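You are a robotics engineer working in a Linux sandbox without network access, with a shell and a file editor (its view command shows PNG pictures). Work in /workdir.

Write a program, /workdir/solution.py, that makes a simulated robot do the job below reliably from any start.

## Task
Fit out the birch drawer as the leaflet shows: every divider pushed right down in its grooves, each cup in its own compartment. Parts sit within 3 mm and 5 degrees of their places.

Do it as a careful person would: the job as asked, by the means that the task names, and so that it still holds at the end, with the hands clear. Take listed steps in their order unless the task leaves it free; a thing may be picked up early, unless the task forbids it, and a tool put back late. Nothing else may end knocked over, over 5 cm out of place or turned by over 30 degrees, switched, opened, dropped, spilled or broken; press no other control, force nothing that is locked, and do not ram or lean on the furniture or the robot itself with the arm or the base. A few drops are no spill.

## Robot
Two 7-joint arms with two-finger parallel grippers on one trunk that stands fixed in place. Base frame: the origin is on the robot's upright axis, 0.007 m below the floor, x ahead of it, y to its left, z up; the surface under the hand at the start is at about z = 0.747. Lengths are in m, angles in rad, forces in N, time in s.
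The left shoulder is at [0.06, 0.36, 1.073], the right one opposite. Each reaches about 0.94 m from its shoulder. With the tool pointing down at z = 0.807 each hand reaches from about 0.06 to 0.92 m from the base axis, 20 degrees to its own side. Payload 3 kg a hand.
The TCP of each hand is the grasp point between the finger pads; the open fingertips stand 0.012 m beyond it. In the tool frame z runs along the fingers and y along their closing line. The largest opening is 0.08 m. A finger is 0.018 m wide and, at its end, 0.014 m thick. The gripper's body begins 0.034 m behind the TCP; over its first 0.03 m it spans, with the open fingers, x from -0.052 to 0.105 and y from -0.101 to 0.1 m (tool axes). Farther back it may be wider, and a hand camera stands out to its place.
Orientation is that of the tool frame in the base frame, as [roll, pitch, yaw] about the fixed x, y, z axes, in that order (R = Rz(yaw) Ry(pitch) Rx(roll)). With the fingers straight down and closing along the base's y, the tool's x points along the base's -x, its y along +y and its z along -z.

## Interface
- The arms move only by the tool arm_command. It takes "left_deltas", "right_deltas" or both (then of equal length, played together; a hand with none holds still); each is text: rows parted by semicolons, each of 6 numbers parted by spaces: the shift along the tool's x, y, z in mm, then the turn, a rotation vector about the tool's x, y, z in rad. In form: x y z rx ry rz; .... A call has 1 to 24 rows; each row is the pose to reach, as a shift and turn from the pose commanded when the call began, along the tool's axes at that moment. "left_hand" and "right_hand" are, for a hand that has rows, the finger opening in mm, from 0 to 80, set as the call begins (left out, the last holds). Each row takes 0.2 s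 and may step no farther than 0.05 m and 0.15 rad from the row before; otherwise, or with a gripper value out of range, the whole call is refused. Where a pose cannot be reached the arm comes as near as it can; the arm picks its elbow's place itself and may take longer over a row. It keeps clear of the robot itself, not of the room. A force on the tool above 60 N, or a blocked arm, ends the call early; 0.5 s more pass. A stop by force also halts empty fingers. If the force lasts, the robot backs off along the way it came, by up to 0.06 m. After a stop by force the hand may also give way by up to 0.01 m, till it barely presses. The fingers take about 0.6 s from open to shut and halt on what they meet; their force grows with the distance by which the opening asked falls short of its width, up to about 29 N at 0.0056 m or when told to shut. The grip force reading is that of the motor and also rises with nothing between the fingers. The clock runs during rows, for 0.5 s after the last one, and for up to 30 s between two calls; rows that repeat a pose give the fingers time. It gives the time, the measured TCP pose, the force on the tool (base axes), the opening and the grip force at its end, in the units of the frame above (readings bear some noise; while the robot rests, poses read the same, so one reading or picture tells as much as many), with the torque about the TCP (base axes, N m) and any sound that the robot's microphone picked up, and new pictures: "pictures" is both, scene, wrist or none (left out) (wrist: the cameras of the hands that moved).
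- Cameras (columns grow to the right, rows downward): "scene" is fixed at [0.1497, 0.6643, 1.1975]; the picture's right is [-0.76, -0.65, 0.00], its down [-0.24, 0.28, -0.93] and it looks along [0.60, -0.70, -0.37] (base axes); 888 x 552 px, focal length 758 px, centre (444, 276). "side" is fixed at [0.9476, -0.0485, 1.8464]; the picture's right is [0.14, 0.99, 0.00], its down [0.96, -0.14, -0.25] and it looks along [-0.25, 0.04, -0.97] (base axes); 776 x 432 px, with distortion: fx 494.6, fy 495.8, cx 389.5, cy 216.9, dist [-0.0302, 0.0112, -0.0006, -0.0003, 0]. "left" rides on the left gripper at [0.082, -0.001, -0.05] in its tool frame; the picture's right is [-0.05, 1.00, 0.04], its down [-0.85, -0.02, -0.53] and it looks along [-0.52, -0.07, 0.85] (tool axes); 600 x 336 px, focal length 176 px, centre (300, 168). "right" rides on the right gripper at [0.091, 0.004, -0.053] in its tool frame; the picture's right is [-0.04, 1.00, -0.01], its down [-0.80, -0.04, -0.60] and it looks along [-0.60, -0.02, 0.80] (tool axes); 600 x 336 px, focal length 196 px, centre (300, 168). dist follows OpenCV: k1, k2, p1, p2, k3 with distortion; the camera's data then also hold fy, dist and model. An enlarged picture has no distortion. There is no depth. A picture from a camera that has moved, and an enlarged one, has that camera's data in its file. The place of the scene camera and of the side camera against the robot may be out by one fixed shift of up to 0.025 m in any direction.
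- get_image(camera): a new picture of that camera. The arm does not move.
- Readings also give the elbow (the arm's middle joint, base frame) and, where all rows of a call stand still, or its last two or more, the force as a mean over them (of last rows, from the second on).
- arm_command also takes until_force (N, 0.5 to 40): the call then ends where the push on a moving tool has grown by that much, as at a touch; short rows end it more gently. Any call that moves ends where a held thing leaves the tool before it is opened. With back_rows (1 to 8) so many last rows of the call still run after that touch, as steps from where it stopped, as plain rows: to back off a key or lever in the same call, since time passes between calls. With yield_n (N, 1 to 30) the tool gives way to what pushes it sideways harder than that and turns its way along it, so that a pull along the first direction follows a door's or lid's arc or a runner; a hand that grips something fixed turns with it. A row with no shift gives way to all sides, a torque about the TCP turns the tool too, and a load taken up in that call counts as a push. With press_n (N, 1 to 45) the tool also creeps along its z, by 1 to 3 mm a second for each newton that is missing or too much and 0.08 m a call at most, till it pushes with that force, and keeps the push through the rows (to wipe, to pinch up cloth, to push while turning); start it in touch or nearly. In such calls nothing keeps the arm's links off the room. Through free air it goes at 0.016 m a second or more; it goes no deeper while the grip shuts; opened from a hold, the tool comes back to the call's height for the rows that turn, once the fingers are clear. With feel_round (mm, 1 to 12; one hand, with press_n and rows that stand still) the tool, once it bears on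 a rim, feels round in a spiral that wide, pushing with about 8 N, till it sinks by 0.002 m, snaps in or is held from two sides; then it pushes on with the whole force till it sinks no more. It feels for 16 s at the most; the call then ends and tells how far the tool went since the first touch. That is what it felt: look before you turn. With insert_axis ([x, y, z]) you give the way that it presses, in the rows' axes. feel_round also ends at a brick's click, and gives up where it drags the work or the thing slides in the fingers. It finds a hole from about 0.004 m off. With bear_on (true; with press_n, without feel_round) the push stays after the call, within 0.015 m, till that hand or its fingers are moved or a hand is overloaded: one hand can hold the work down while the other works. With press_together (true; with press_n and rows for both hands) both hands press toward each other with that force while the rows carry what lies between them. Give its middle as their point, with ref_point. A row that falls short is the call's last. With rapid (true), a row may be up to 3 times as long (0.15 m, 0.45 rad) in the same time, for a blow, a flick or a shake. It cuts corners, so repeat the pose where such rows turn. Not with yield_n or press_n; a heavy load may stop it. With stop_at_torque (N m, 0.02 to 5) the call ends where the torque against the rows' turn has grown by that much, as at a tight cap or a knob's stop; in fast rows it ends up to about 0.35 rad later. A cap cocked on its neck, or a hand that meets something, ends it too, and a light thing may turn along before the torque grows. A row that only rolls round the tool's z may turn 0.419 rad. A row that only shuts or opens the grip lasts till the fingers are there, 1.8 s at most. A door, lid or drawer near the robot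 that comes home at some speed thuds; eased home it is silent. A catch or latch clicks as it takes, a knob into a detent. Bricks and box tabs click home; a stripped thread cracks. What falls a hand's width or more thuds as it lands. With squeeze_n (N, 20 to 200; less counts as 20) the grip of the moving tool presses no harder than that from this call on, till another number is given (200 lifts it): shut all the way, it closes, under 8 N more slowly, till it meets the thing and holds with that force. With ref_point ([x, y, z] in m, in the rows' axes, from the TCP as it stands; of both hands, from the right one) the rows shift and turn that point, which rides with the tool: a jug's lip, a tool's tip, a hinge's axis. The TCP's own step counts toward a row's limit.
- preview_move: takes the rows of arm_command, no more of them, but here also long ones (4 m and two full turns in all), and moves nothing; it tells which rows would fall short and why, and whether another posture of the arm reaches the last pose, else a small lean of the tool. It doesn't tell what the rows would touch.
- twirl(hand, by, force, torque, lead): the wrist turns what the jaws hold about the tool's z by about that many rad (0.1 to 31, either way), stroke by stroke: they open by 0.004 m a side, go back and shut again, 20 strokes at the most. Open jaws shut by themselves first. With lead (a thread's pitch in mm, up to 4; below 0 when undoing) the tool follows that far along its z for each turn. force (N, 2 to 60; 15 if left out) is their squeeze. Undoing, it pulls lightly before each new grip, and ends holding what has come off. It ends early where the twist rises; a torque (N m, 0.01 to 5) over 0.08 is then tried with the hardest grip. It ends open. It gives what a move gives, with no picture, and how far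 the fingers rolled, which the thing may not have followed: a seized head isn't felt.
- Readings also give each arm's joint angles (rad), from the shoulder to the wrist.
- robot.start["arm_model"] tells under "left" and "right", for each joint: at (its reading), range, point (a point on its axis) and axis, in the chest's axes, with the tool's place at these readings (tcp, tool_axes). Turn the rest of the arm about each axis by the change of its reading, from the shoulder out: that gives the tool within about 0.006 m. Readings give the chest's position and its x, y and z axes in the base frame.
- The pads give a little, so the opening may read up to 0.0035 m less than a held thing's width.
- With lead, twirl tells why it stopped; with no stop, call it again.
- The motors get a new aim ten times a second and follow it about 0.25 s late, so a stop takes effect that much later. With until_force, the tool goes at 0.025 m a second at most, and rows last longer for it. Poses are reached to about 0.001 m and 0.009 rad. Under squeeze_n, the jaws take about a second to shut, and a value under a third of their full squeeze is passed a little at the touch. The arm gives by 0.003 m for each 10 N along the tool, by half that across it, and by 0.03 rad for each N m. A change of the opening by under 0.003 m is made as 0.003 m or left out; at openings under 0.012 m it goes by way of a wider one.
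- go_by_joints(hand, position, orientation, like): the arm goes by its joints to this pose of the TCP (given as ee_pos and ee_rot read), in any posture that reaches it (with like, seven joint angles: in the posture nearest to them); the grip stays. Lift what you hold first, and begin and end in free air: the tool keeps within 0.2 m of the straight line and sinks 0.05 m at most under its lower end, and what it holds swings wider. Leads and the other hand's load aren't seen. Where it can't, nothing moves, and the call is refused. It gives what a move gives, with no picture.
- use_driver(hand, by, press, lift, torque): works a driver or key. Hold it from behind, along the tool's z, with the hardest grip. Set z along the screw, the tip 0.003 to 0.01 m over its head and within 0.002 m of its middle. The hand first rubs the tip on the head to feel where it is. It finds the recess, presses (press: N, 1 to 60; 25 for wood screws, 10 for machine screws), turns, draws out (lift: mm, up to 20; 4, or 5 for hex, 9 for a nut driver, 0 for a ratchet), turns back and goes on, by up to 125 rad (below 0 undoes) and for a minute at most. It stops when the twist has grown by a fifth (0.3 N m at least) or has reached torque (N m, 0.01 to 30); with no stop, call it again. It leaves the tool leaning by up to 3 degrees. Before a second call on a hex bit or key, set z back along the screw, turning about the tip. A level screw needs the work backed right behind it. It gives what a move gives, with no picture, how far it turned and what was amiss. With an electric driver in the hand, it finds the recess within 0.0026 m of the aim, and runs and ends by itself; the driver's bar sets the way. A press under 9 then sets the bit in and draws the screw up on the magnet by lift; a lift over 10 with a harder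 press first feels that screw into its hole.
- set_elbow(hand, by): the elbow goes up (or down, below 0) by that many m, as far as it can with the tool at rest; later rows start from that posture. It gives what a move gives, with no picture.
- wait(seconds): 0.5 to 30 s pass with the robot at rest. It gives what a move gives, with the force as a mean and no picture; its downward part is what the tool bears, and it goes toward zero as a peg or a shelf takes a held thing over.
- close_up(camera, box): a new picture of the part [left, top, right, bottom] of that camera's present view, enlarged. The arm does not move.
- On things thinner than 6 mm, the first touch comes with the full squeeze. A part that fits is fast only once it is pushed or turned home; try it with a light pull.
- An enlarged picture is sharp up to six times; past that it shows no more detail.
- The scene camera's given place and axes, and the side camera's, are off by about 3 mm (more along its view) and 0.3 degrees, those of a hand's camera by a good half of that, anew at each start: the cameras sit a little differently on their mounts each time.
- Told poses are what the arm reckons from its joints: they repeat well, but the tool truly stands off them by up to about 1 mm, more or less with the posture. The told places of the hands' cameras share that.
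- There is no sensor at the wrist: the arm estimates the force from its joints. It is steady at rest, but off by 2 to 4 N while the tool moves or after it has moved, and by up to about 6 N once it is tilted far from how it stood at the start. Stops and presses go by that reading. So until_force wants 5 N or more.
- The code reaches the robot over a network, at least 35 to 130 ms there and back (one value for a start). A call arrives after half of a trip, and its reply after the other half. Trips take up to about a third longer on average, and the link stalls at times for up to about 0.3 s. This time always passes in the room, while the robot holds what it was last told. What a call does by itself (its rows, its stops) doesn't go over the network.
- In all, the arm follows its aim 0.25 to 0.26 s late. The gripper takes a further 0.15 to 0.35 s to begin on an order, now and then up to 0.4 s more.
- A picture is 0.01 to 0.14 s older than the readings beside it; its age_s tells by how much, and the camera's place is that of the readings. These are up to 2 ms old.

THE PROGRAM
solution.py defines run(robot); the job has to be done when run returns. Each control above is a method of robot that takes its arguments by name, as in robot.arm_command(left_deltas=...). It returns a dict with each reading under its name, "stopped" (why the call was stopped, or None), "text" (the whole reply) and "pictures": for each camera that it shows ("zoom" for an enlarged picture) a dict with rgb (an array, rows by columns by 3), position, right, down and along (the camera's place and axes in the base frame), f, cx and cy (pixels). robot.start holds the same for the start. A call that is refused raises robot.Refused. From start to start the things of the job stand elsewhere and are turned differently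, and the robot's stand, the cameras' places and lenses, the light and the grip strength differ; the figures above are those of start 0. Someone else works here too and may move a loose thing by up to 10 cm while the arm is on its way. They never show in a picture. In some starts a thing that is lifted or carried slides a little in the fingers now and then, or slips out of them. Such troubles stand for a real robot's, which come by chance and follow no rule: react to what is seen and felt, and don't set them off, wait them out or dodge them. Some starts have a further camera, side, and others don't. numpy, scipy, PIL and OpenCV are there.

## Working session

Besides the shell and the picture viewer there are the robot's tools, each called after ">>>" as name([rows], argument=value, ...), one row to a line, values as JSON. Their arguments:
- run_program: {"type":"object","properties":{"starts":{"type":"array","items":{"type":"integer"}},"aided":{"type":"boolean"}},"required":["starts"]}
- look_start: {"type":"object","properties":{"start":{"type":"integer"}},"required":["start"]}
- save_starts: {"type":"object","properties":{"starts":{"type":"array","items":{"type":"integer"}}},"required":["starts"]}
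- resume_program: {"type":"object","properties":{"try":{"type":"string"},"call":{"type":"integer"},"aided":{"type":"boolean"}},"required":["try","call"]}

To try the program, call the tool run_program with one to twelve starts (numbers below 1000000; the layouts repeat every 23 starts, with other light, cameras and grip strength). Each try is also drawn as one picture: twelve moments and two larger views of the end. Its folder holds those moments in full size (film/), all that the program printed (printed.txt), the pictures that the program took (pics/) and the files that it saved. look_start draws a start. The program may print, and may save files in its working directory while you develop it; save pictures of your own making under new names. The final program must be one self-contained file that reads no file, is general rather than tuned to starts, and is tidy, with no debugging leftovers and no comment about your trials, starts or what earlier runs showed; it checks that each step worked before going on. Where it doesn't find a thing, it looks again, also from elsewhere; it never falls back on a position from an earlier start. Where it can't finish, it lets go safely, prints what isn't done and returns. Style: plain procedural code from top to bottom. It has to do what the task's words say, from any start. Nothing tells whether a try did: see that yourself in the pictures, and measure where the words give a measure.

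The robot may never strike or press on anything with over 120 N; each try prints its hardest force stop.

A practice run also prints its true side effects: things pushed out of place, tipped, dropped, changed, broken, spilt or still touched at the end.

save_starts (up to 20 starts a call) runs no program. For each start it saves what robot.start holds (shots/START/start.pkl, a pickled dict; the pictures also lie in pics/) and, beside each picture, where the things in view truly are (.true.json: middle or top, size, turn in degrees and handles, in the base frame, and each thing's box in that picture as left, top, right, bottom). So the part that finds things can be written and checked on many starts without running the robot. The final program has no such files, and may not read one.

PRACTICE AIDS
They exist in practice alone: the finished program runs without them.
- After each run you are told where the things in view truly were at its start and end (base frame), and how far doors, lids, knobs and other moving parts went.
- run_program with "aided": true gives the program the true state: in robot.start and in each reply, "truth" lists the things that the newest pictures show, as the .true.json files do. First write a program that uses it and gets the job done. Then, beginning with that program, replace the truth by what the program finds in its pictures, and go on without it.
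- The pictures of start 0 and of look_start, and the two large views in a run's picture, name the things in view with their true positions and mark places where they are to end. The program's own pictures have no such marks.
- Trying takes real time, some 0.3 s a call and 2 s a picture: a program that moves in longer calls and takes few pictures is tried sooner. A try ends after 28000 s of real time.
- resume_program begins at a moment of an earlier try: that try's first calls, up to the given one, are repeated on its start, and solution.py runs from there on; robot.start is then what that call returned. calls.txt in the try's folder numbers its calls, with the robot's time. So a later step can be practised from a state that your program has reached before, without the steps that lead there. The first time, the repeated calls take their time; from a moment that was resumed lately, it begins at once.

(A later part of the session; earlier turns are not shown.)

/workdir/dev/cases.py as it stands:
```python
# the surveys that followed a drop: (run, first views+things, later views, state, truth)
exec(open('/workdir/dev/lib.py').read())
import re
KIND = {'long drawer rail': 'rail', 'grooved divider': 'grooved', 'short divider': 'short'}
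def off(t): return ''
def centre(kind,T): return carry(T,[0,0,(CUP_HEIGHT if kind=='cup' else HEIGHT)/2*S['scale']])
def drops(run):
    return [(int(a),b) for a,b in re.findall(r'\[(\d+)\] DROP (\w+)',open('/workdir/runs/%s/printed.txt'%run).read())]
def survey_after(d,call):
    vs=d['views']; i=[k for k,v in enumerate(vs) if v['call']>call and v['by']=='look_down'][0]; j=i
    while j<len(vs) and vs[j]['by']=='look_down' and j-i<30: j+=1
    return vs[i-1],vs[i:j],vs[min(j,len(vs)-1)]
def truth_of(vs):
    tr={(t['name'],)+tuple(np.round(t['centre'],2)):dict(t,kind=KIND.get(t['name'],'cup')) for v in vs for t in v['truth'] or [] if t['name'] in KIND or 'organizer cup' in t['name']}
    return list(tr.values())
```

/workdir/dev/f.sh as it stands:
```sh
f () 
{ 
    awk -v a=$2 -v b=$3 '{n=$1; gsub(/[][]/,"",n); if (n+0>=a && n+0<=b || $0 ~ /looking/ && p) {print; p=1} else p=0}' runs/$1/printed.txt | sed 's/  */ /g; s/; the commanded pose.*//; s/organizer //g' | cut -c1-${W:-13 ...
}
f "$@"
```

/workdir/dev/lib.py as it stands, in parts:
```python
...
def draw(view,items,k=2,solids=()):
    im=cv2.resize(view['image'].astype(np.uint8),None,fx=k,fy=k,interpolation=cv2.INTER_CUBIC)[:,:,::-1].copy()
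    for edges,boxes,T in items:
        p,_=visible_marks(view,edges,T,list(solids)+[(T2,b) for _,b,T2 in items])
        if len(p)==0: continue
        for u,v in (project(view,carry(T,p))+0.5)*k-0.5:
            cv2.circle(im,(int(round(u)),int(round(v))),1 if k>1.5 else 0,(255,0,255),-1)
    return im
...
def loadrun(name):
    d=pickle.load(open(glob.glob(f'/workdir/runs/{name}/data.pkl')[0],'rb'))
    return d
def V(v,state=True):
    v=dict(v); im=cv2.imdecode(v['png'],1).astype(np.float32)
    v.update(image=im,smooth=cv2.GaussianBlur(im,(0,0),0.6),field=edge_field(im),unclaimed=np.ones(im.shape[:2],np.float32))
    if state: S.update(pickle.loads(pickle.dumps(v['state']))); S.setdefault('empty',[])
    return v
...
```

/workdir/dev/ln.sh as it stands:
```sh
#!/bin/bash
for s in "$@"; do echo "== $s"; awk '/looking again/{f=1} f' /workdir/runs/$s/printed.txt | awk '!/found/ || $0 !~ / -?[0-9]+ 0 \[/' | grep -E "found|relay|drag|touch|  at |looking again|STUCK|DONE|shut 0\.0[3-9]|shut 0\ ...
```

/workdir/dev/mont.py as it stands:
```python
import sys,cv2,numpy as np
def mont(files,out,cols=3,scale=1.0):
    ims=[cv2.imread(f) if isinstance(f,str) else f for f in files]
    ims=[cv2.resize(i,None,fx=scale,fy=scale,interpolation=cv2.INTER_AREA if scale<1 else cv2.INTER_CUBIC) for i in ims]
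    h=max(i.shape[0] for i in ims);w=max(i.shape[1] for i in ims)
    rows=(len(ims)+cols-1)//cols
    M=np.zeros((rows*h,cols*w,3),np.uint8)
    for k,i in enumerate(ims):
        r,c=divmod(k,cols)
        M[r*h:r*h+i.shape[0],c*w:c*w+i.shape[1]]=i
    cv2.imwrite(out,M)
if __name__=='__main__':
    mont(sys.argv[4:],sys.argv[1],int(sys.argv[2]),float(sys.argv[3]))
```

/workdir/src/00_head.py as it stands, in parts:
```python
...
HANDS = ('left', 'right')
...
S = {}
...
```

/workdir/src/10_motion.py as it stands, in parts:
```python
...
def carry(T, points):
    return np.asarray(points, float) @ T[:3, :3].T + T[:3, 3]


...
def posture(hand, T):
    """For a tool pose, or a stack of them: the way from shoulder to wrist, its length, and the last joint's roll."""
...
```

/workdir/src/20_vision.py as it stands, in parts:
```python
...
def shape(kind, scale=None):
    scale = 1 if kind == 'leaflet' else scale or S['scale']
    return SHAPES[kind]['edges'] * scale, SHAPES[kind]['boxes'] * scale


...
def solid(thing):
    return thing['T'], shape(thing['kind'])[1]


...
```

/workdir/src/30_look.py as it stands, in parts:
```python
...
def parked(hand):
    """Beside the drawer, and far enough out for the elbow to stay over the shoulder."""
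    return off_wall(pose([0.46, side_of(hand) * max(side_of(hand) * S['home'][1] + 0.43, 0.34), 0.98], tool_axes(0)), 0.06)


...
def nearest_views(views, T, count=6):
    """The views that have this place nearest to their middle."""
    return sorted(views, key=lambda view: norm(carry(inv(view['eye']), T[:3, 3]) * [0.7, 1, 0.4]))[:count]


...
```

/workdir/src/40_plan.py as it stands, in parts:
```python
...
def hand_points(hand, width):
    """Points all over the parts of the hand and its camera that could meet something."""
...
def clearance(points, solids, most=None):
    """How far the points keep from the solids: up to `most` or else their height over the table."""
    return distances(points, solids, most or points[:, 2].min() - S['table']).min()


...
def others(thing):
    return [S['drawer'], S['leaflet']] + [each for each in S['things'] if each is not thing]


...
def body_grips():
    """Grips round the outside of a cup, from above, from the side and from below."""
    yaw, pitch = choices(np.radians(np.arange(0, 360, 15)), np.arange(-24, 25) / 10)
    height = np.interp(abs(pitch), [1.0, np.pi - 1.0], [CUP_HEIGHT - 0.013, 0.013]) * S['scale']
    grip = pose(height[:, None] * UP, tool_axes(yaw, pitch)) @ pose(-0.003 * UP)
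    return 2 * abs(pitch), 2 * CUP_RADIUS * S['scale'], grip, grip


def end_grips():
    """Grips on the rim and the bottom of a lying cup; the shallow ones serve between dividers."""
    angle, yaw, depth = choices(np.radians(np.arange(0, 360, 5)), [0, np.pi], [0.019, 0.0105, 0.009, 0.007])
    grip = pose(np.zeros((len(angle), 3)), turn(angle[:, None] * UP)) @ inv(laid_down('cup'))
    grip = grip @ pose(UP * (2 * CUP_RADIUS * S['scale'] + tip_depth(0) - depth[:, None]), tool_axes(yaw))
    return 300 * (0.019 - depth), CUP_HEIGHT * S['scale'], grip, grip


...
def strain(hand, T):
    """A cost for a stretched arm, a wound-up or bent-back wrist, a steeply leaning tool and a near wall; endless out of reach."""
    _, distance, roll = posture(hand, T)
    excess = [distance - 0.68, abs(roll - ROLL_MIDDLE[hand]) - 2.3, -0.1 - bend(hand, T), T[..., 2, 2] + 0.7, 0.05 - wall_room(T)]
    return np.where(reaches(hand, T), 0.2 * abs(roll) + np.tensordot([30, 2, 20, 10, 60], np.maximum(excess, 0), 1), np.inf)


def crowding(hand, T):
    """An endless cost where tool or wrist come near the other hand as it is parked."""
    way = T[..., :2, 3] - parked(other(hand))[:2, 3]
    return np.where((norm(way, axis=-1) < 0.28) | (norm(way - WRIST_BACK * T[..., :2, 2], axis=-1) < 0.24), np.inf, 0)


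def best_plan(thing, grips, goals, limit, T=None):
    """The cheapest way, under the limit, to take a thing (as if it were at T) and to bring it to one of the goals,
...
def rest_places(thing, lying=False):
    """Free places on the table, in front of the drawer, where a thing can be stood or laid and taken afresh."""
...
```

>>> run_program(starts=[20,264,288,289,290,291,292,293,294,295], aided=true)

```text
start 20: the program ran to its end; ended at 2304 s after 1248 calls; force stops 0; side effects: the hand isn't clear of org white; picture: runs/061_start20/film.png
truly, at the start (base frame, m): birch drawer middle [0.661, -0.077, 0.776], turned -93.0 degrees; long drawer rail middle [0.864, -0.059, 0.774], turned 83.0 degrees; grooved divider middle [0.721, 0.389, 0.774], turned 173.0 degrees; grooved divider middle [0.715, 0.342, 0.774], turned 173.0 degrees; grooved divider middle [0.709, 0.296, 0.774], turned 173.0 degrees; grooved divider middle [0.696, 0.25, 0.774], turned 172.0 degrees; short divider middle [0.553, -0.346, 0.774], turned -96.0 degrees; short divider middle [0.597, -0.35, 0.774], turned -96.0 degrees; short divider middle [0.641, -0.355, 0.774], turned -96.0 degrees; short divider middle [0.685, -0.359, 0.774], turned -96.0 degrees; short divider middle [0.729, -0.363, 0.774], turned -96.0 degrees; short divider middle [0.771, -0.374, 0.774], turned -96.0 degrees; short divider middle [0.819, -0.358, 0.774], turned -96.0 degrees; white organizer cup middle [0.564, -0.442, 0.777], turned -123.0 degrees; blue organizer cup middle [0.706, -0.463, 0.777], turned -76.0 degrees; red organizer cup middle [0.924, -0.465, 0.777], turned -56.0 degrees
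truly, at the end (base frame, m): birch drawer middle [0.661, -0.077, 0.776], turned -93.0 degrees; long drawer rail middle [0.864, -0.059, 0.774], turned 83.0 degrees; grooved divider middle [0.721, 0.389, 0.774], turned 173.0 degrees; grooved divider middle [0.715, 0.342, 0.774], turned 173.0 degrees; grooved divider middle [0.709, 0.296, 0.774], turned 173.0 degrees; grooved divider middle [0.696, 0.25, 0.774], turned 172.0 degrees; short divider middle [0.553, -0.346, 0.774], turned -96.0 degrees; short divider middle [0.597, -0.35, 0.774], turned -96.0 degrees; short divider middle [0.641, -0.355, 0.774], turned -96.0 degrees; short divider middle [0.685, -0.359, 0.774], turned -96.0 degrees; short divider middle [0.729, -0.363, 0.774], turned -96.0 degrees; short divider middle [0.771, -0.374, 0.774], turned -96.0 degrees; short divider middle [0.819, -0.358, 0.774], turned -96.0 degrees; white organizer cup middle [0.564, -0.442, 0.777], turned -145.0 degrees; blue organizer cup middle [0.706, -0.463, 0.777], turned -76.0 degrees; red organizer cup middle [0.924, -0.465, 0.777], turned -56.0 degrees

start 264: the program ran to its end; ended at 2258 s after 1247 calls; force stops 0; side effects: the hand isn't clear of org red; picture: runs/061_start264/film.png
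truly, at the start (base frame, m): birch drawer middle [0.706, 0.026, 0.779], turned -96.0 degrees; long drawer rail middle [0.913, 0.08, 0.777], turned 77.0 degrees; grooved divider middle [0.693, 0.471, 0.777], turned 173.0 degrees; grooved divider middle [0.687, 0.424, 0.777], turned 173.0 degrees; grooved divider middle [0.681, 0.376, 0.777], turned 173.0 degrees; grooved divider middle [0.675, 0.329, 0.777], turned 173.0 degrees; short divider middle [0.579, -0.249, 0.777], turned -95.0 degrees; short divider middle [0.622, -0.256, 0.777], turned -94.0 degrees; short divider middle [0.668, -0.257, 0.777], turned -95.0 degrees; short divider middle [0.712, -0.261, 0.777], turned -95.0 degrees; short divider middle [0.757, -0.265, 0.777], turned -95.0 degrees; short divider middle [0.801, -0.28, 0.777], turned -96.0 degrees; short divider middle [0.846, -0.273, 0.777], turned -95.0 degrees; white organizer cup middle [0.868, -0.378, 0.78], turned -92.0 degrees; blue organizer cup middle [0.712, -0.382, 0.78], turned -167.0 degrees; red organizer cup middle [0.632, -0.348, 0.78], turned -102.0 degrees
truly, at the end (base frame, m): birch drawer middle [0.706, 0.026, 0.779], turned -96.0 degrees; long drawer rail middle [0.913, 0.08, 0.777], turned 77.0 degrees; grooved divider middle [0.693, 0.471, 0.777], turned 173.0 degrees; grooved divider middle [0.687, 0.424, 0.777], turned 173.0 degrees; grooved divider middle [0.681, 0.376, 0.777], turned 173.0 degrees; grooved divider middle [0.675, 0.329, 0.777], turned 173.0 degrees; short divider middle [0.579, -0.244, 0.777], turned -96.0 degrees; short divider middle [0.623, -0.253, 0.777], turned -98.0 degrees; short divider middle [0.668, -0.253, 0.777], turned -96.0 degrees; short divider middle [0.713, -0.258, 0.777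], turned -96.0 degrees; short divider middle [0.757, -0.262, 0.777], turned -96.0 degrees; short divider middle [0.801, -0.278, 0.777], turned -97.0 degrees; short divider middle [0.846, -0.272, 0.777], turned -96.0 degrees; white organizer cup middle [0.868, -0.378, 0.78], turned -92.0 degrees; blue organizer cup middle [0.712, -0.382, 0.78], turned -167.0 degrees; red organizer cup middle [0.633, -0.348, 0.78], turned -119.0 degrees

start 288: the program ran to its end; ended at 1162 s after 604 calls; force stops 0; side effects: none; picture: runs/061_start288/film.png
truly, at the start (base frame, m): birch drawer middle [0.657, -0.179, 0.774], turned -105.0 degrees; long drawer rail middle [0.867, -0.23, 0.772], turned 68.0 degrees; grooved divider middle [0.793, 0.251, 0.772], turned 134.0 degrees; grooved divider middle [0.759, 0.218, 0.772], turned 134.0 degrees; grooved divider middle [0.724, 0.185, 0.772], turned 134.0 degrees; grooved divider middle [0.69, 0.151, 0.772], turned -45.0 degrees; short divider middle [0.503, -0.447, 0.772], turned -102.0 degrees; short divider middle [0.547, -0.45, 0.772], turned -101.0 degrees; short divider middle [0.591, -0.459, 0.772], turned -101.0 degrees; short divider middle [0.634, -0.468, 0.772], turned -101.0 degrees; short divider middle [0.679, -0.467, 0.772], turned -102.0 degrees; short divider middle [0.722, -0.486, 0.772], turned -101.0 degrees; short divider middle [0.766, -0.494, 0.772], turned -101.0 degrees; white organizer cup middle [0.507, -0.581, 0.775], turned -85.0 degrees; blue organizer cup middle [0.889, -0.564, 0.775], turned -128.0 degrees; red organizer cup middle [0.717, -0.598, 0.775], turned -66.0 degrees
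truly, at the end (base frame, m): birch drawer middle [0.659, -0.178, 0.774], turned -105.0 degrees; long drawer rail middle [0.707, -0.191, 0.772], turned 76.0 degrees; grooved divider middle [0.588, -0.288, 0.772], turned 165.0 degrees; grooved divider middle [0.609, -0.208, 0.772], turned 165.0 degrees; grooved divider middle [0.63, -0.128, 0.772], turned 165.0 degrees; grooved divider middle [0.65, -0.047, 0.772], turned -15.0 degrees; short divider middle [0.778, -0.08, 0.772], turned 166.0 degrees; short divider middle [0.757, -0.161, 0.772], turned 166.0 degrees; short divider middle [0.737, -0.241, 0.772], turned 166.0 degrees; short divider middle [0.661, -0.007, 0.772], turned -104.0 degrees; short divider middle [0.681, -0.098, 0.772], turned -104.0 degrees; short divider middle [0.558, -0.237, 0.772], turned -104.0 degrees; short divider middle [0.577, -0.328, 0.772], turned -106.0 degrees; white organizer cup middle [0.789, -0.041, 0.781], turned 29.0 degrees; blue organizer cup middle [0.767, -0.121, 0.781], turned 56.0 degrees; red organizer cup middle [0.746, -0.201, 0.781], turned -35.0 degrees

start 289: the program ran to its end; ended at 1809 s after 966 calls; force stops 0; side effects: none; picture: runs/061_start289/film.png
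truly, at the start (base frame, m): birch drawer middle [0.608, 0.078, 0.764], turned -83.0 degrees; long drawer rail middle [0.816, 0.124, 0.762], turned 93.0 degrees; grooved divider middle [0.649, 0.531, 0.762], turned -175.0 degrees; grooved divider middle [0.653, 0.485, 0.762], turned -175.0 degrees; grooved divider middle [0.657, 0.439, 0.762], turned -175.0 degrees; grooved divider middle [0.661, 0.393, 0.762], turned -175.0 degrees; short divider middle [0.572, -0.206, 0.762], turned -92.0 degrees; short divider middle [0.616, -0.208, 0.762], turned -92.0 degrees; short divider middle [0.659, -0.209, 0.762], turned -92.0 degrees; short divider middle [0.702, -0.21, 0.762], turned -92.0 degrees; short divider middle [0.744, -0.215, 0.762], turned -92.0 degrees; short divider middle [0.789, -0.213, 0.762], turned -92.0 degrees; short divider middle [0.832, -0.214, 0.762], turned -92.0 degrees; white organizer cup middle [0.556, -0.318, 0.765], turned -85.0 degrees; blue organizer cup middle [0.924, -0.18, 0.765], turned 86.0 degrees; red organizer cup middle [0.753, -0.306, 0.765], turned -94.0 degrees
truly, at the end (base frame, m): birch drawer middle [0.608, 0.079, 0.764], turned -83.0 degrees; long drawer rail middle [0.656, 0.086, 0.762], turned 97.0 degrees; grooved divider middle [0.554, 0.194, 0.762], turned -172.0 degrees; grooved divider middle [0.564, 0.114, 0.762], turned -172.0 degrees; grooved divider middle [0.573, 0.034, 0.762], turned -172.0 degrees; grooved divider middle [0.585, -0.046, 0.762], turned -172.0 degrees; short divider middle [0.681, 0.21, 0.762], turned 7.0 degrees; short divider middle [0.692, 0.13, 0.762], turned -173.0 degrees; short divider middle [0.701, 0.05, 0.762], turned -173.0 degrees; short divider middle [0.548, 0.233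, 0.762], turned -82.0 degrees; short divider middle [0.6, 0.16, 0.762], turned -83.0 degrees; short divider middle [0.538, -0.01, 0.762], turned -82.0 degrees; short divider middle [0.589, -0.085, 0.762], turned -84.0 degrees; white organizer cup middle [0.515, 0.15, 0.768], turned 95.0 degrees; blue organizer cup middle [0.924, -0.18, 0.765], turned 86.0 degrees; red organizer cup middle [0.753, -0.306, 0.765], turned -94.0 degrees

start 290: the program ran to its end; ended at 1358 s after 743 calls; force stops 0; side effects: none; picture: runs/061_start290/film.png
truly, at the start (base frame, m): birch drawer middle [0.593, 0.085, 0.765], turned -90.0 degrees; long drawer rail middle [0.798, 0.157, 0.763], turned 98.0 degrees; grooved divider middle [0.644, 0.486, 0.763], turned -172.0 degrees; grooved divider middle [0.65, 0.44, 0.763], turned -172.0 degrees; grooved divider middle [0.656, 0.394, 0.763], turned -172.0 degrees; grooved divider middle [0.662, 0.348, 0.763], turned -172.0 degrees; short divider middle [0.585, -0.198, 0.763], turned -89.0 degrees; short divider middle [0.628, -0.197, 0.763], turned -89.0 degrees; short divider middle [0.672, -0.196, 0.763], turned -89.0 degrees; short divider middle [0.715, -0.195, 0.763], turned -89.0 degrees; short divider middle [0.759, -0.194, 0.763], turned -89.0 degrees; short divider middle [0.801, -0.185, 0.763], turned -89.0 degrees; short divider middle [0.845, -0.192, 0.763], turned -89.0 degrees; white organizer cup middle [0.629, -0.317, 0.765], turned -51.0 degrees; blue organizer cup middle [0.853, -0.359, 0.765], turned -168.0 degrees; red organizer cup middle [0.711, -0.326, 0.765], turned -55.0 degrees
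truly, at the end (base frame, m): birch drawer middle [0.592, 0.085, 0.765], turned -90.0 degrees; long drawer rail middle [0.641, 0.085, 0.763], turned 90.0 degrees; grooved divider middle [0.552, 0.206, 0.763], turned -180.0 degrees; grooved divider middle [0.553, 0.125, 0.763], turned -180.0 degrees; grooved divider middle [0.553, 0.044, 0.763], turned -180.0 degrees; grooved divider middle [0.554, -0.037, 0.763], turned -180.0 degrees; short divider middle [0.682, 0.206, 0.763], turned 0.0 degrees; short divider middle [0.682, 0.125, 0.763], turned -179.0 degrees; short divider middle [0.682, 0.044, 0.763], turned -180.0 degrees; short divider middle [0.552, 0.246, 0.763], turned -89.0 degrees; short divider middle [0.594, 0.166, 0.763], turned -89.0 degrees; short divider middle [0.512, 0.005, 0.763], turned -90.0 degrees; short divider middle [0.553, -0.076, 0.763], turned -91.0 degrees; white organizer cup middle [0.68, 0.246, 0.772], turned -54.0 degrees; blue organizer cup middle [0.68, 0.166, 0.772], turned -52.0 degrees; red organizer cup middle [0.68, 0.084, 0.772], turned -25.0 degrees

start 291: the program ran to its end; ended at 1429 s after 761 calls; force stops 0; side effects: none; picture: runs/061_start291/film.png
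truly, at the start (base frame, m): birch drawer middle [0.693, 0.013, 0.772], turned -103.0 degrees; long drawer rail middle [0.892, -0.078, 0.77], turned 77.0 degrees; grooved divider middle [0.763, 0.416, 0.77], turned 174.0 degrees; grooved divider middle [0.759, 0.368, 0.77], turned 175.0 degrees; grooved divider middle [0.755, 0.321, 0.77], turned 175.0 degrees; grooved divider middle [0.751, 0.274, 0.77], turned 175.0 degrees; short divider middle [0.518, -0.267, 0.77], turned -100.0 degrees; short divider middle [0.561, -0.274, 0.77], turned -100.0 degrees; short divider middle [0.605, -0.282, 0.77], turned -100.0 degrees; short divider middle [0.648, -0.289, 0.77], turned -100.0 degrees; short divider middle [0.692, -0.302, 0.77], turned -100.0 degrees; short divider middle [0.735, -0.304, 0.77], turned -100.0 degrees; short divider middle [0.779, -0.311, 0.77], turned -100.0 degrees; white organizer cup middle [0.904, -0.467, 0.773], turned -89.0 degrees; blue organizer cup middle [0.748, -0.431, 0.773], turned 112.0 degrees; red organizer cup middle [0.563, -0.41, 0.773], turned -72.0 degrees
truly, at the end (base frame, m): birch drawer middle [0.694, 0.014, 0.772], turned -103.0 degrees; long drawer rail middle [0.742, 0.003, 0.77], turned 77.0 degrees; grooved divider middle [0.626, -0.097, 0.77], turned 167.0 degrees; grooved divider middle [0.645, -0.017, 0.77], turned 167.0 degrees; grooved divider middle [0.663, 0.063, 0.77], turned 167.0 degrees; grooved divider middle [0.681, 0.143, 0.77], turned 167.0 degrees; short divider middle [0.809, 0.114, 0.77], turned -13.0 degrees; short divider middle [0.791, 0.034, 0.77], turned -13.0 degrees; short divider middle [0.772, -0.046, 0.77], turned 167.0 degrees; short divider middle [0.69, 0.182, 0.77], turned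 -102.0 degrees; short divider middle [0.713, 0.093, 0.77], turned -103.0 degrees; short divider middle [0.594, -0.048, 0.77], turned -103.0 degrees; short divider middle [0.617, -0.137, 0.77], turned -102.0 degrees; white organizer cup middle [0.817, 0.154, 0.779], turned 35.0 degrees; blue organizer cup middle [0.801, 0.074, 0.779], turned 103.0 degrees; red organizer cup middle [0.782, -0.007, 0.779], turned 39.0 degrees

start 292: the program ran to its end; ended at 1297 s after 697 calls; force stops 0; side effects: none; picture: runs/061_start292/film.png
truly, at the start (base frame, m): birch drawer middle [0.692, -0.022, 0.769], turned -104.0 degrees; long drawer rail middle [0.899, -0.061, 0.767], turned 87.0 degrees; grooved divider middle [0.783, 0.38, 0.767], turned 179.0 degrees; grooved divider middle [0.782, 0.333, 0.767], turned 179.0 degrees; grooved divider middle [0.782, 0.285, 0.767], turned 179.0 degrees; grooved divider middle [0.781, 0.238, 0.767], turned 179.0 degrees; short divider middle [0.609, -0.313, 0.767], turned -98.0 degrees; short divider middle [0.655, -0.307, 0.767], turned -100.0 degrees; short divider middle [0.698, -0.321, 0.767], turned -98.0 degrees; short divider middle [0.741, -0.331, 0.767], turned -98.0 degrees; short divider middle [0.785, -0.337, 0.767], turned -98.0 degrees; short divider middle [0.829, -0.344, 0.767], turned -98.0 degrees; short divider middle [0.873, -0.35, 0.767], turned -98.0 degrees; white organizer cup middle [0.832, -0.529, 0.77], turned -129.0 degrees; blue organizer cup middle [0.541, -0.379, 0.77], turned 105.0 degrees; red organizer cup middle [0.737, -0.417, 0.77], turned -74.0 degrees
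truly, at the end (base frame, m): birch drawer middle [0.692, -0.02, 0.769], turned -104.0 degrees; long drawer rail middle [0.741, -0.032, 0.767], turned 76.0 degrees; grooved divider middle [0.624, -0.131, 0.767], turned 166.0 degrees; grooved divider middle [0.644, -0.051, 0.767], turned 166.0 degrees; grooved divider middle [0.664, 0.029, 0.767], turned 166.0 degrees; grooved divider middle [0.683, 0.11, 0.767], turned 166.0 degrees; short divider middle [0.811, 0.078, 0.767], turned -13.0 degrees; short divider middle [0.791, -0.002, 0.767], turned 167.0 degrees; short divider middle [0.771, -0.082, 0.767], turned 166.0 degrees; short divider middle [0.692, 0.151, 0.767], turned -103.0 degrees; short divider middle [0.715, 0.06, 0.767], turned -104.0 degrees; short divider middle [0.593, -0.079, 0.767], turned -104.0 degrees; short divider middle [0.613, -0.17, 0.767], turned -105.0 degrees; white organizer cup middle [0.82, 0.119, 0.776], turned -25.0 degrees; blue organizer cup middle [0.801, 0.039, 0.776], turned -71.0 degrees; red organizer cup middle [0.78, -0.042, 0.776], turned 3.0 degrees

start 293: the program ran to its end; ended at 1124 s after 606 calls; force stops 0; side effects: none; picture: runs/061_start293/film.png
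truly, at the start (base frame, m): birch drawer middle [0.623, -0.022, 0.775], turned -91.0 degrees; long drawer rail middle [0.801, -0.039, 0.773], turned 94.0 degrees; grooved divider middle [0.528, 0.379, 0.773], turned 179.0 degrees; grooved divider middle [0.528, 0.335, 0.773], turned 179.0 degrees; grooved divider middle [0.527, 0.29, 0.773], turned 179.0 degrees; grooved divider middle [0.527, 0.245, 0.773], turned 179.0 degrees; short divider middle [0.496, -0.283, 0.773], turned -89.0 degrees; short divider middle [0.538, -0.282, 0.773], turned -89.0 degrees; short divider middle [0.58, -0.292, 0.773], turned -87.0 degrees; short divider middle [0.621, -0.281, 0.773], turned -89.0 degrees; short divider middle [0.662, -0.28, 0.773], turned -89.0 degrees; short divider middle [0.704, -0.279, 0.773], turned -89.0 degrees; short divider middle [0.746, -0.278, 0.773], turned -89.0 degrees; white organizer cup middle [0.724, -0.363, 0.775], turned -82.0 degrees; blue organizer cup middle [0.566, -0.42, 0.775], turned -61.0 degrees; red organizer cup middle [0.905, -0.353, 0.775], turned -86.0 degrees
truly, at the end (base frame, m): birch drawer middle [0.623, -0.019, 0.775], turned -91.0 degrees; long drawer rail middle [0.669, -0.021, 0.773], turned 89.0 degrees; grooved divider middle [0.583, -0.135, 0.773], turned 178.0 degrees; grooved divider middle [0.583, -0.057, 0.773], turned 179.0 degrees; grooved divider middle [0.585, 0.02, 0.773], turned 179.0 degrees; grooved divider middle [0.587, 0.097, 0.773], turned 179.0 degrees; short divider middle [0.71, 0.094, 0.773], turned 180.0 degrees; short divider middle [0.708, 0.017, 0.773], turned 180.0 degrees; short divider middle [0.707, -0.06, 0.773], turned 180.0 degrees; short divider middle [0.587, 0.137, 0.773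], turned -91.0 degrees; short divider middle [0.626, 0.057, 0.773], turned -91.0 degrees; short divider middle [0.544, -0.095, 0.773], turned -90.0 degrees; short divider middle [0.581, -0.172, 0.773], turned -92.0 degrees; white organizer cup middle [0.71, 0.134, 0.781], turned 88.0 degrees; blue organizer cup middle [0.708, 0.057, 0.781], turned 8.0 degrees; red organizer cup middle [0.707, -0.022, 0.781], turned -86.0 degrees

start 294: the program ran to its end; ended at 1264 s after 659 calls; force stops 0; side effects: none; picture: runs/061_start294/film.png
truly, at the start (base frame, m): birch drawer middle [0.656, -0.024, 0.765], turned -87.0 degrees; long drawer rail middle [0.851, -0.008, 0.763], turned 88.0 degrees; grooved divider middle [0.746, 0.437, 0.763], turned 167.0 degrees; grooved divider middle [0.735, 0.39, 0.763], turned 167.0 degrees; grooved divider middle [0.724, 0.344, 0.763], turned 167.0 degrees; grooved divider middle [0.713, 0.297, 0.763], turned 167.0 degrees; short divider middle [0.611, -0.302, 0.763], turned -91.0 degrees; short divider middle [0.655, -0.309, 0.763], turned -91.0 degrees; short divider middle [0.7, -0.299, 0.763], turned -91.0 degrees; short divider middle [0.745, -0.299, 0.763], turned -91.0 degrees; short divider middle [0.79, -0.311, 0.763], turned -92.0 degrees; short divider middle [0.835, -0.3, 0.763], turned -91.0 degrees; short divider middle [0.879, -0.3, 0.763], turned -91.0 degrees; white organizer cup middle [0.802, -0.427, 0.766], turned -81.0 degrees; blue organizer cup middle [0.906, -0.403, 0.766], turned 23.0 degrees; red organizer cup middle [0.66, -0.403, 0.766], turned -123.0 degrees
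truly, at the end (base frame, m): birch drawer middle [0.657, -0.024, 0.765], turned -87.0 degrees; long drawer rail middle [0.707, -0.022, 0.763], turned 93.0 degrees; grooved divider middle [0.622, -0.151, 0.764], turned -177.0 degrees; grooved divider middle [0.618, -0.068, 0.763], turned -178.0 degrees; grooved divider middle [0.614, 0.015, 0.763], turned -178.0 degrees; grooved divider middle [0.61, 0.098, 0.763], turned -177.0 degrees; short divider middle [0.743, 0.104, 0.763], turned -177.0 degrees; short divider middle [0.747, 0.022, 0.763], turned -177.0 degrees; short divider middle [0.749, -0.062, 0.763], turned -177.0 degrees; short divider middle [0.608, 0.14, 0.763], turned -87.0 degrees; short divider middle [0.655, 0.06, 0.763], turned -87.0 degrees; short divider middle [0.577, -0.11, 0.763], turned -87.0 degrees; short divider middle [0.623, -0.191, 0.763], turned -88.0 degrees; white organizer cup middle [0.741, 0.146, 0.772], turned -101.0 degrees; blue organizer cup middle [0.744, 0.063, 0.772], turned 144.0 degrees; red organizer cup middle [0.748, -0.02, 0.772], turned -102.0 degrees

start 295: the program ran to its end; ended at 1760 s after 961 calls; force stops 0; side effects: none; picture: runs/061_start295/film.png
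truly, at the start (base frame, m): birch drawer middle [0.607, -0.013, 0.768], turned -80.0 degrees; long drawer rail middle [0.794, -0.02, 0.766], turned 99.0 degrees; grooved divider middle [0.735, 0.425, 0.766], turned 178.0 degrees; grooved divider middle [0.734, 0.382, 0.766], turned 178.0 degrees; grooved divider middle [0.733, 0.34, 0.766], turned 178.0 degrees; grooved divider middle [0.731, 0.297, 0.766], turned 178.0 degrees; short divider middle [0.506, -0.304, 0.766], turned -91.0 degrees; short divider middle [0.545, -0.305, 0.766], turned -91.0 degrees; short divider middle [0.585, -0.289, 0.766], turned -89.0 degrees; short divider middle [0.625, -0.291, 0.766], turned -90.0 degrees; short divider middle [0.664, -0.307, 0.766], turned -91.0 degrees; short divider middle [0.704, -0.308, 0.766], turned -91.0 degrees; short divider middle [0.744, -0.308, 0.766], turned -91.0 degrees; white organizer cup middle [0.492, -0.43, 0.769], turned -116.0 degrees; blue organizer cup middle [0.908, -0.354, 0.769], turned -15.0 degrees; red organizer cup middle [0.698, -0.42, 0.769], turned -111.0 degrees
truly, at the end (base frame, m): birch drawer middle [0.608, -0.013, 0.768], turned -80.0 degrees; long drawer rail middle [0.652, -0.005, 0.766], turned 100.0 degrees; grooved divider middle [0.593, -0.128, 0.766], turned -169.0 degrees; grooved divider middle [0.58, -0.056, 0.766], turned -169.0 degrees; grooved divider middle [0.567, 0.017, 0.766], turned -169.0 degrees; grooved divider middle [0.553, 0.089, 0.766], turned -169.0 degrees; short divider middle [0.669, 0.111, 0.766], turned -169.0 degrees; short divider middle [0.681, 0.038, 0.766], turned -169.0 degrees; short divider middle [0.696, -0.034, 0.766], turned -170.0 degrees; short divider middle [0.546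, 0.125, 0.766], turned -79.0 degrees; short divider middle [0.597, 0.061, 0.766], turned -79.0 degrees; short divider middle [0.55, -0.099, 0.766], turned -80.0 degrees; short divider middle [0.6, -0.164, 0.766], turned -80.0 degrees; white organizer cup middle [0.663, 0.147, 0.774], turned 110.0 degrees; blue organizer cup middle [0.525, -0.031, 0.774], turned 33.0 degrees; red organizer cup middle [0.698, -0.42, 0.769], turned -111.0 degrees
```

```bash
cd /workdir; cp old/final_057.py solution.py; for s in 20 264; do echo == $s; grep -E "CYCLE|relocate cup" runs/061_start$s/printed.txt | awk '/CYCLE/{if(n>1)print s, "->", $0; if($(NF-1)>3) print "HANG",$0; n=0;s=""} /relocate/{n++; s=s" "$NF}'; grep "relocate cup" runs/061_start$s/printed.txt | awk '{print $NF}' | sort -n | head -12 | tr '\n' ' '; echo; done; for s in 288 289 290 291 292 293 294 295; do echo == $s; sed -n '/white cup/,$p' runs/061_start$s/printed.txt | grep -E "cup (relay|direct)|DROP|cup off|looking again|DONE|STUCK" | grep -v "direct None" | tr -d '[]' | awk '/None/{next} /relay|direct/{printf "%s %s %s c%s s%s; ", $1,substr($2,1,1),$4,$7,$9} /DROP/{printf "DROP "} /cup off/{printf "OFF %.1f; ", sqrt($4*$4+$5*$5)} /looking/ && !/purpose/{printf "<%s %s %s %s %s> ", $3,$4,$5,$6,$7} /DONE|STUCK/{print}'; done
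```

```text
== 20
 0.16 0.81 -> [71] CYCLE 3 [ 4.41 -1.96 -0.  ] 0 0
0.16 0.69 0.70 0.71 0.73 0.73 0.73 0.74 0.74 0.75 0.75 0.75 
== 264
0.68 0.73 0.74 0.74 0.74 0.75 0.75 0.75 0.75 0.75 0.76 0.76 
== 288
388 w direct c0.3 s4; DROP 468 w direct c0.4 s4; OFF 0.1; 485 b direct c1.7 s4; DROP 571 b direct c0.0 s4; OFF 0.3; 587 r direct c0.0 s4; OFF 1.0; 603 DONE
== 289
446 w relay c0.0 s4; 459 w direct c0.0 s4; DROP <there is no way to> <there is no way to> <there is no way to> <there is no way to> <there is no way to> <there is no way to> 965 STUCK the white cup could not be fitted
== 290
508 w relay c0.0 s4; 521 w direct c0.0 s4; DROP 601 w direct c0.0 s4; OFF 0.7; 616 b direct c1.0 s4; DROP 697 b relay c0.2 s4; 710 b direct c0.0 s4; OFF 1.2; 725 r direct c0.0 s4; OFF 1.5; 742 DONE
== 291
418 w relay c1.6 s4; <the fingers missed the part;> 492 w relay c0.3 s4; 508 w direct c0.2 s4; DROP 589 w direct c0.2 s4; OFF 2.0; 603 w direct c0.2 s4; OFF 0.7; 617 b relay c0.0 s4; 632 b direct c0.3 s4; DROP 713 b relay c0.2 s4; 727 b direct c0.3 s4; OFF 0.5; 741 r direct c0.6 s4; OFF 0.9; 760 DONE
== 292
451 w relay c0.1 s4; 467 w direct c0.4 s4; DROP 547 w relay c0.4 s4; 560 w direct c0.4 s4; OFF 0.1; 577 b direct c1.8 s4; DROP 661 b direct c0.7 s4; OFF 0.5; 677 r direct c0.2 s4; OFF 0.6; 696 DONE
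== 293
381 w direct c1.1 s4; DROP 465 w direct c0.1 s4; OFF 0.8; 480 b direct c0.1 s4; DROP 558 b direct c0.1 s4; OFF 5.1; 573 b direct c0.0 s4; OFF 1.3; 587 r direct c1.4 s4; OFF 0.9; 605 DONE
== 294
420 w relay c0.0 s4; 434 w direct c0.0 s4; DROP 516 w direct c0.0 s4; OFF 0.4; 531 b direct c1.6 s4; DROP 611 b direct c0.1 s4; OFF 0.3; 626 r direct c0.0 s4; OFF 2.7; 642 r direct c0.1 s4; OFF 0.4; 658 DONE
== 295
424 w direct c0.2 s4; DROP 506 w direct c0.0 s4; OFF 1.4; 521 b relay c1.6 s4; 535 b direct c0.0 s4; DROP <there is no way to> <there is no way to> <there is no way to> <there is no way to> <there is no way to> <there is no way to> 960 STUCK enough surveys
```

```bash
cd /workdir && for s in 289 295; do grep -E "SETBACK|found cup" runs/061_start$s/printed.txt | tail -4 | cut -c1-260; done; cat > dev/c4.py <<'E'
exec(open('/workdir/dev/lib.py').read())
ims=[]
for r,n in (('061_start289','white cup'),('061_start295','blue cup')):
    d=loadrun(r); S.update(d['state']); th=[t for t in S['things'] if t['name']==n][0]
    print((inv(S['drawer']['T'])@th['T']).round(3), S['scale'], [t for t in d['notes'][-1] if n.split()[0]+' org' in t['name']])
    vs=nearest_views([V(v,False) for v in d['views'][-30:]],th['T'],2)
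    ims+=[draw(v,[(*shape('cup'),th['T'])],k=1) for v in vs]
mont(ims,'dev/m.png',2,1.0)
E
python3 dev/c4.py; bash dev/f.sh 061_start293 558 573 | cut -c1-150; bash dev/f.sh 061_start294 626 642 | cut -c1-150
```

```text
[895] SETBACK [('white organizer cup', [0.515, 0.15, 0.768], 95.0, 90)]
[924]    found cup 0.42 [ 753.51 -306.35  731.85] 0 0 [-0.51  0.35]
[924]    found cup 0.36 [ 923.61 -178.78  731.85] 0 0 [ 0.39 -1.22]
[965]    found cup 0.27 [546.67 153.24 766.66] -87 91 [-31.67  -3.24]
[890] SETBACK [('blue organizer cup', [0.525, -0.031, 0.774], 33.0, 0)]
[920]    found cup 0.48 [ 698.07 -419.77  739.31] -0 0 [-0.07 -0.23]
[958]    found cup 0.42 [ 660.64 -611.92  760.23] -3 48 [ 37.36 191.92]
[959] SETBACK [('blue organizer cup', [0.525, -0.031, 0.774], 33.0, 0)]
[[-0.044  0.035 -0.998 -0.051]
 [-0.576  0.815  0.054  0.082]
 [ 0.816  0.578 -0.016  0.035]
 [ 0.     0.     0.     1.   ]] 1.033868077004176 [{'name': 'white organizer cup', 'centre': [0.515, 0.15, 0.768], 'size': [0.06, 0.058, 0.064], 'yaw': 95.0, 'tilt': 90, 'foot_top_z': [0.728, 0.807]}]
[[ 0.97   0.202 -0.136 -0.058]
 [-0.236  0.64  -0.732 -0.599]
 [-0.061  0.742  0.668  0.021]
 [ 0.     0.     0.     1.   ]] 0.945525751684186 [{'name': 'blue organizer cup', 'centre': [0.525, -0.031, 0.774], 'size': [0.055, 0.053, 0.059], 'yaw': 33.0, 'tilt': 0, 'foot_top_z': [0.745, 0.804]}]
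[558] follow [-0.03 0. -0. 0. -0. 1.51]
[558] found cup 0.32 [568.41 -21.34 744.03] -0 0 [-1.41 0.34]
[558] colours [-0.43 0.23] ('red cup', 'blue cup')
[558] blue cup direct left cost 0.1 span 4 [23.54 13.59 59.53] pitch 0.00 roll 0.00
[561] relocate cup [ 2.52 -3.93 -0. -0. 0. 0. ] 0.38
[563] shut 0.0046 22.2
[566] drawer [ 0.2 -1.13 -0.31 1.46 -0.97 1.9 ] 0.94
[566] part [-3.11 1.55 0.95 92.33 59.3 0.41] 0.62
[568] cup [-0.29 0.43 0.08 -1.1 -0.79 -1.6 ]
[571] relocate cup [ 5.6 -0.92 -0.01 -0. 0. -0. ] 0.91
[573] drawer [ 0.35 0.17 -0.04 -1.53 -0.19 -0.45] 0.90
[573] relocate cup [ 5.51 -0.46 -0.01 0. -0. 0. ] 0.84
[573] cup off [4.65 2.14]
[573] blue cup direct left cost 0.0 span 4 [-23.54 -13.59 59.53] pitch -0.00 roll 0.00
[626] drawer [-0.14 -0.03 -0.13 0.27 -1.09 0.17] 0.94
[626] relocate cup [ 0.36 -0.15 0. 0. 0. -0. ] 1.00
[626] cup off [-0.14 -0.23]
[626] red cup direct right cost 0.0 span 4 [ 0. 29.19 63.92] pitch -0.00 roll 0.00
[630] relocate cup [ 0.59 -0.79 0. -0. -0. -0. ] 0.55
[632] shut 0.0046 15.7
[635] drawer [ 1.69 0.74 0.15 12.76 5.16 9.82] 0.86
[635] part [ 2.28 1.44 1.16 8.9 -15.11 0.11] 0.92
[637] cup [-0.84 -0.46 -1.59 7.82 -2.94 2. ]
[640] relocate cup [1.44 0.03 0.07 0. 0. 0. ] 0.64
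[642] drawer [-1.35 -0.73 1.15 -5.96 -2.05 -6.05] 0.91
[642] relocate cup [ 0.83 -0.15 0.07 -0. -0.15 -0. ] 0.83
[642] cup off [2.07 1.66]
[642] red cup direct right cost 0.1 span 4 [-7.55 28.19 63.92] pitch -0.00 roll 0.00
```

View /workdir/dev/m.png

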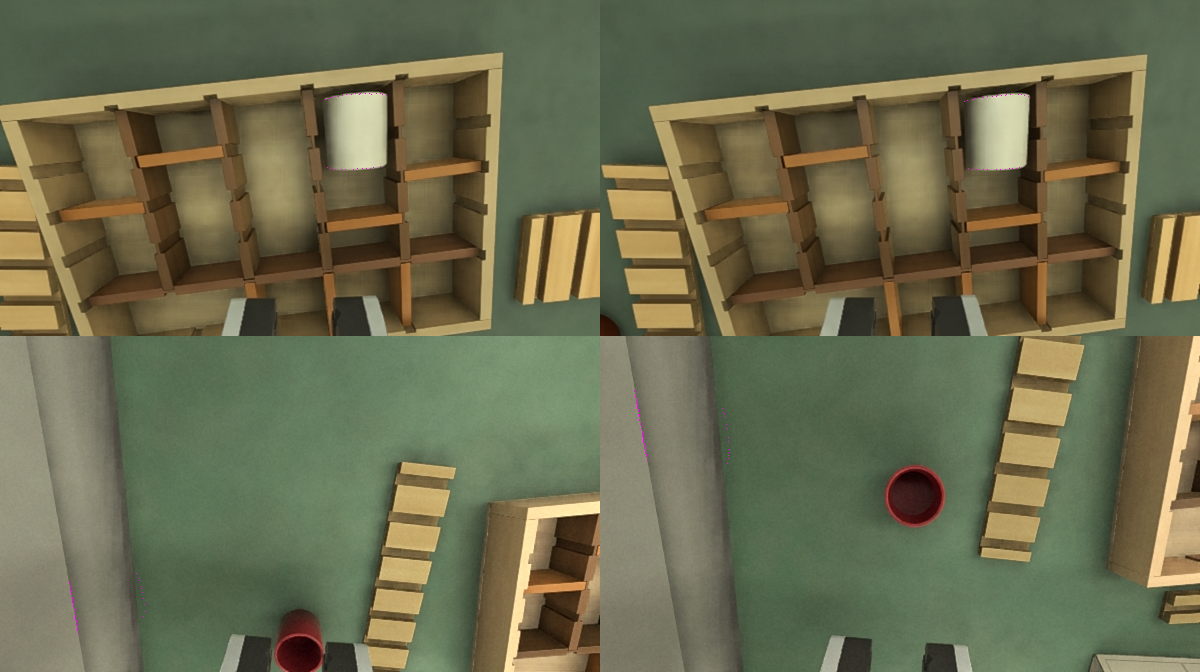

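```bash
cd /workdir && cat > dev/c5.py <<'E'
exec(open('/workdir/dev/lib.py').read())
d=loadrun('061_start289'); S.update(d['state']); th=[t for t in S['things'] if t['name']=='white cup'][0]
S['failed']=[]
p=best_plan(th,end_grips(),None,30); print('take only',p and (p['hand'],p['cost']))
standing, lying = rest_places(th)[:3], rest_places(th, True)
print([T[:2,3] for T in standing],len(lying))
for T in lying[:14]:
    p=best_plan(th, body_grips(), standing, 100, T); q=best_plan(th, body_grips(), rest_places(th), 100, T); r=best_plan(th,end_grips(),[T],100)
    print(T[:3,3],T[:3,2],p and (p['hand'],p['cost']),q and (q['hand'],q['cost']),r and r['cost'])
E
python3 dev/c5.py | sed 's/np.float64//g'; cat dev/resurvey.py | head -30
```

```text
take only None
[array([0.3862, 0.    ]), array([0.36, 0.  ]), array([0.3862, 0.08  ])] 28
[0.308  0.     0.7618] [ 1. -0.  0.] ('right', (2.0595124077061375)) ('left', (2.036385482348137)) None
[ 0.372  -0.      0.7618] [-1.  0.  0.] ('left', (3.2277814869995565)) ('left', (3.2046426941870036)) None
[0.328  0.     0.7618] [ 1. -0.  0.] ('left', (3.047697303631862)) ('left', (3.000931766229544)) None
[ 0.392  -0.      0.7618] [-1.  0.  0.] ('left', (3.2310858099544517)) ('left', (3.207947017141899)) None
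[0.308  0.08   0.7618] [ 1. -0.  0.] ('left', (2.0475498005137514)) ('left', (2.0244110077011985)) None
[0.372  0.08   0.7618] [-1.  0.  0.] ('right', (2.529601786413754)) ('right', (2.5172990523542467)) None
[0.328  0.08   0.7618] [ 1. -0.  0.] None None None
[0.392  0.08   0.7618] [-1.  0.  0.] ('right', (2.7597361805759446)) ('right', (2.747433446516437)) None
[ 0.308  -0.08    0.7618] [ 1. -0.  0.] ('right', (2.047540890671272)) ('right', (1.991318187299293)) None
[ 0.372  -0.08    0.7618] [-1.  0.  0.] ('left', (2.527033700099976)) ('left', (2.5038949072874233)) None
[ 0.328  -0.08    0.7618] [ 1. -0.  0.] ('right', (2.0460565392224943)) ('right', (2.033753805162987)) None
[ 0.392  -0.08    0.7618] [-1.  0.  0.] ('left', (2.7576125767509896)) ('left', (2.7344737839384368)) None
[0.308  0.16   0.7618] [ 1. -0.  0.] ('left', (3.0232320233536476)) ('left', (2.9764664859513292)) None
[0.372  0.16   0.7618] [-1.  0.  0.] ('right', (2.1414734414881527)) ('right', (2.077492408717589)) None
# resurvey.py RUN[:CALL] ... : replays the surveys after the drops
exec(open('/workdir/dev/cases.py').read())
LOG=[]
def log(*a): LOG.append(a)
def replay(d, call):
    _,vs,after=survey_after(d,0); V(after); S['hues']={}; first=[V(v,False) for v in vs[:13]]; learn_colours(first); keep=S['hues'],S['camera']
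    before,vs,_=survey_after(d,call); V(before); things=loose(); V(vs[0]); S['hues'],S['camera']=keep; S['typical']={}; S['random']=np.random.default_rng(0); S.setdefault('dragged',[])
    n=15-len(fitted()); S['things']+=things; it=iter(vs); seen=[]
    for t in S['things']: t.pop('held',None)
    def look_down(targets):
        out=[V(next(it),False) for _ in targets]; seen.extend(out); LOG.append(('look',)); return out
    globals()['look_down']=look_down; LOG.clear()
    survey()
    return seen,truth_of(vs)
def match(kind,T,truth):
    c=[t for t in truth if t['kind']==kind]
    if not c: return None,99
    t=min(c,key=lambda t:norm(centre(kind,T)-t['centre'])); return t,norm(centre(kind,T)-t['centre'])*1000
if __name__=='__main__':
  for a in sys.argv[1:]:
    run,*c=a.split(':'); d=loadrun(run)
    for call,kind in [(int(x),'') for x in c] or drops(run):
        t0=time.time(); views,truth=replay(d,call); out=[]; it=iter(loose()); stage=0; low=1
        for a in LOG:
            stage+=a[0]=='look'
            if a[0]=='   hollow' and (stage>1 or a[2]>a[1]): out.append('hollow %.0f %.0f'%a[1:])
            if a[0]=='   found':
                th=next(it); t,e=match(th['kind'],th['T'],truth)
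                if stage>1 or e>4: out.append('%s%s ev %s err %.1f tilt %s/%s'%(th['kind'],'' if stage>1 else '(1)',a[2],e,a[5],t and t['tilt']))
                else: low=min(low,float(a[2]))
```

```bash
cd /workdir && cat > dev/c5.py <<'E'
exec(open('/workdir/dev/lib.py').read())
d=loadrun('061_start289'); S.update(d['state']); th=[t for t in S['things'] if t['name']=='white cup'][0]
S['failed']=[]
c,span,g,_=end_grips(); st=th['T']@g
for i in np.argsort(st[:,2,2])[:8]:
    for h in HANDS:
        pts=carry(st[i],hand_points(h,0.08))
        print(h,c[i],strain(h,st[i]),crowding(h,st[i]),posture(h,st[i])[1:],[(t['kind'],round(clearance(pts,[solid(t)],0.01)*1000,1)) for t in others(th) if clearance(pts,[solid(t)],0.01)<0.004])
print(S['home'],parked('left')[:3,3],parked('right')[:3,3])
E
python3 dev/c5.py | sed 's/np.float64//g'
```

```text
left 0.0 inf 0.0 ((0.41766700397507583), (2.0811910948238994)) [('drawer', (-6.2))]
right 0.0 0.15926901729230758 0.0 ((0.598174062813072), (0.7963450864615379)) [('drawer', (-6.2))]
left 2.55 inf 0.0 ((0.41604270186507925), (2.0811910948238994)) [('drawer', (-6.2))]
right 2.55 0.15926901729230758 0.0 ((0.5969733403308379), (0.7963450864615379)) [('drawer', (-6.2))]
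left 3.0 inf 0.0 ((0.4157734406306451), (2.0811910948238994)) [('drawer', (-6.2))]
right 3.0 0.15926901729230758 0.0 ((0.5967737650482792), (0.7963450864615379)) [('drawer', (-6.2))]
left 3.6 inf 0.0 ((0.41542257940404514), (2.0811910948238994)) [('drawer', (-6.2))]
right 3.6 0.1592690172923075 0.0 ((0.5965134282607719), (0.7963450864615375)) [('drawer', (-6.2))]
left 3.6 0.21208031175317885 0.0 ((0.41542257940404514), (-1.0604015587658941)) [('drawer', (-6.2))]
right 3.6 inf 0.0 ((0.5965134282607719), (-2.3452475671282556)) [('drawer', (-6.2))]
left 3.0 0.21208031175317885 0.0 ((0.4157734406306451), (-1.0604015587658941)) [('drawer', (-6.2))]
right 3.0 inf 0.0 ((0.5967737650482792), (-2.3452475671282556)) [('drawer', (-6.2))]
left 2.55 0.21208031175317885 0.0 ((0.41604270186507925), (-1.0604015587658941)) [('drawer', (-6.2))]
right 2.55 inf 0.0 ((0.5969733403308379), (-2.3452475671282556)) [('drawer', (-6.2))]
left 0.0 0.21208031175317885 0.0 ((0.41766700397507583), (-1.0604015587658941)) [('drawer', (-6.2))]
right 0.0 inf 0.0 ((0.598174062813072), (-2.3452475671282556)) [('drawer', (-6.2))]
[0.6082 0.0773 0.7318] [0.46   0.5073 0.98  ] [ 0.46   -0.3527  0.98  ]
```

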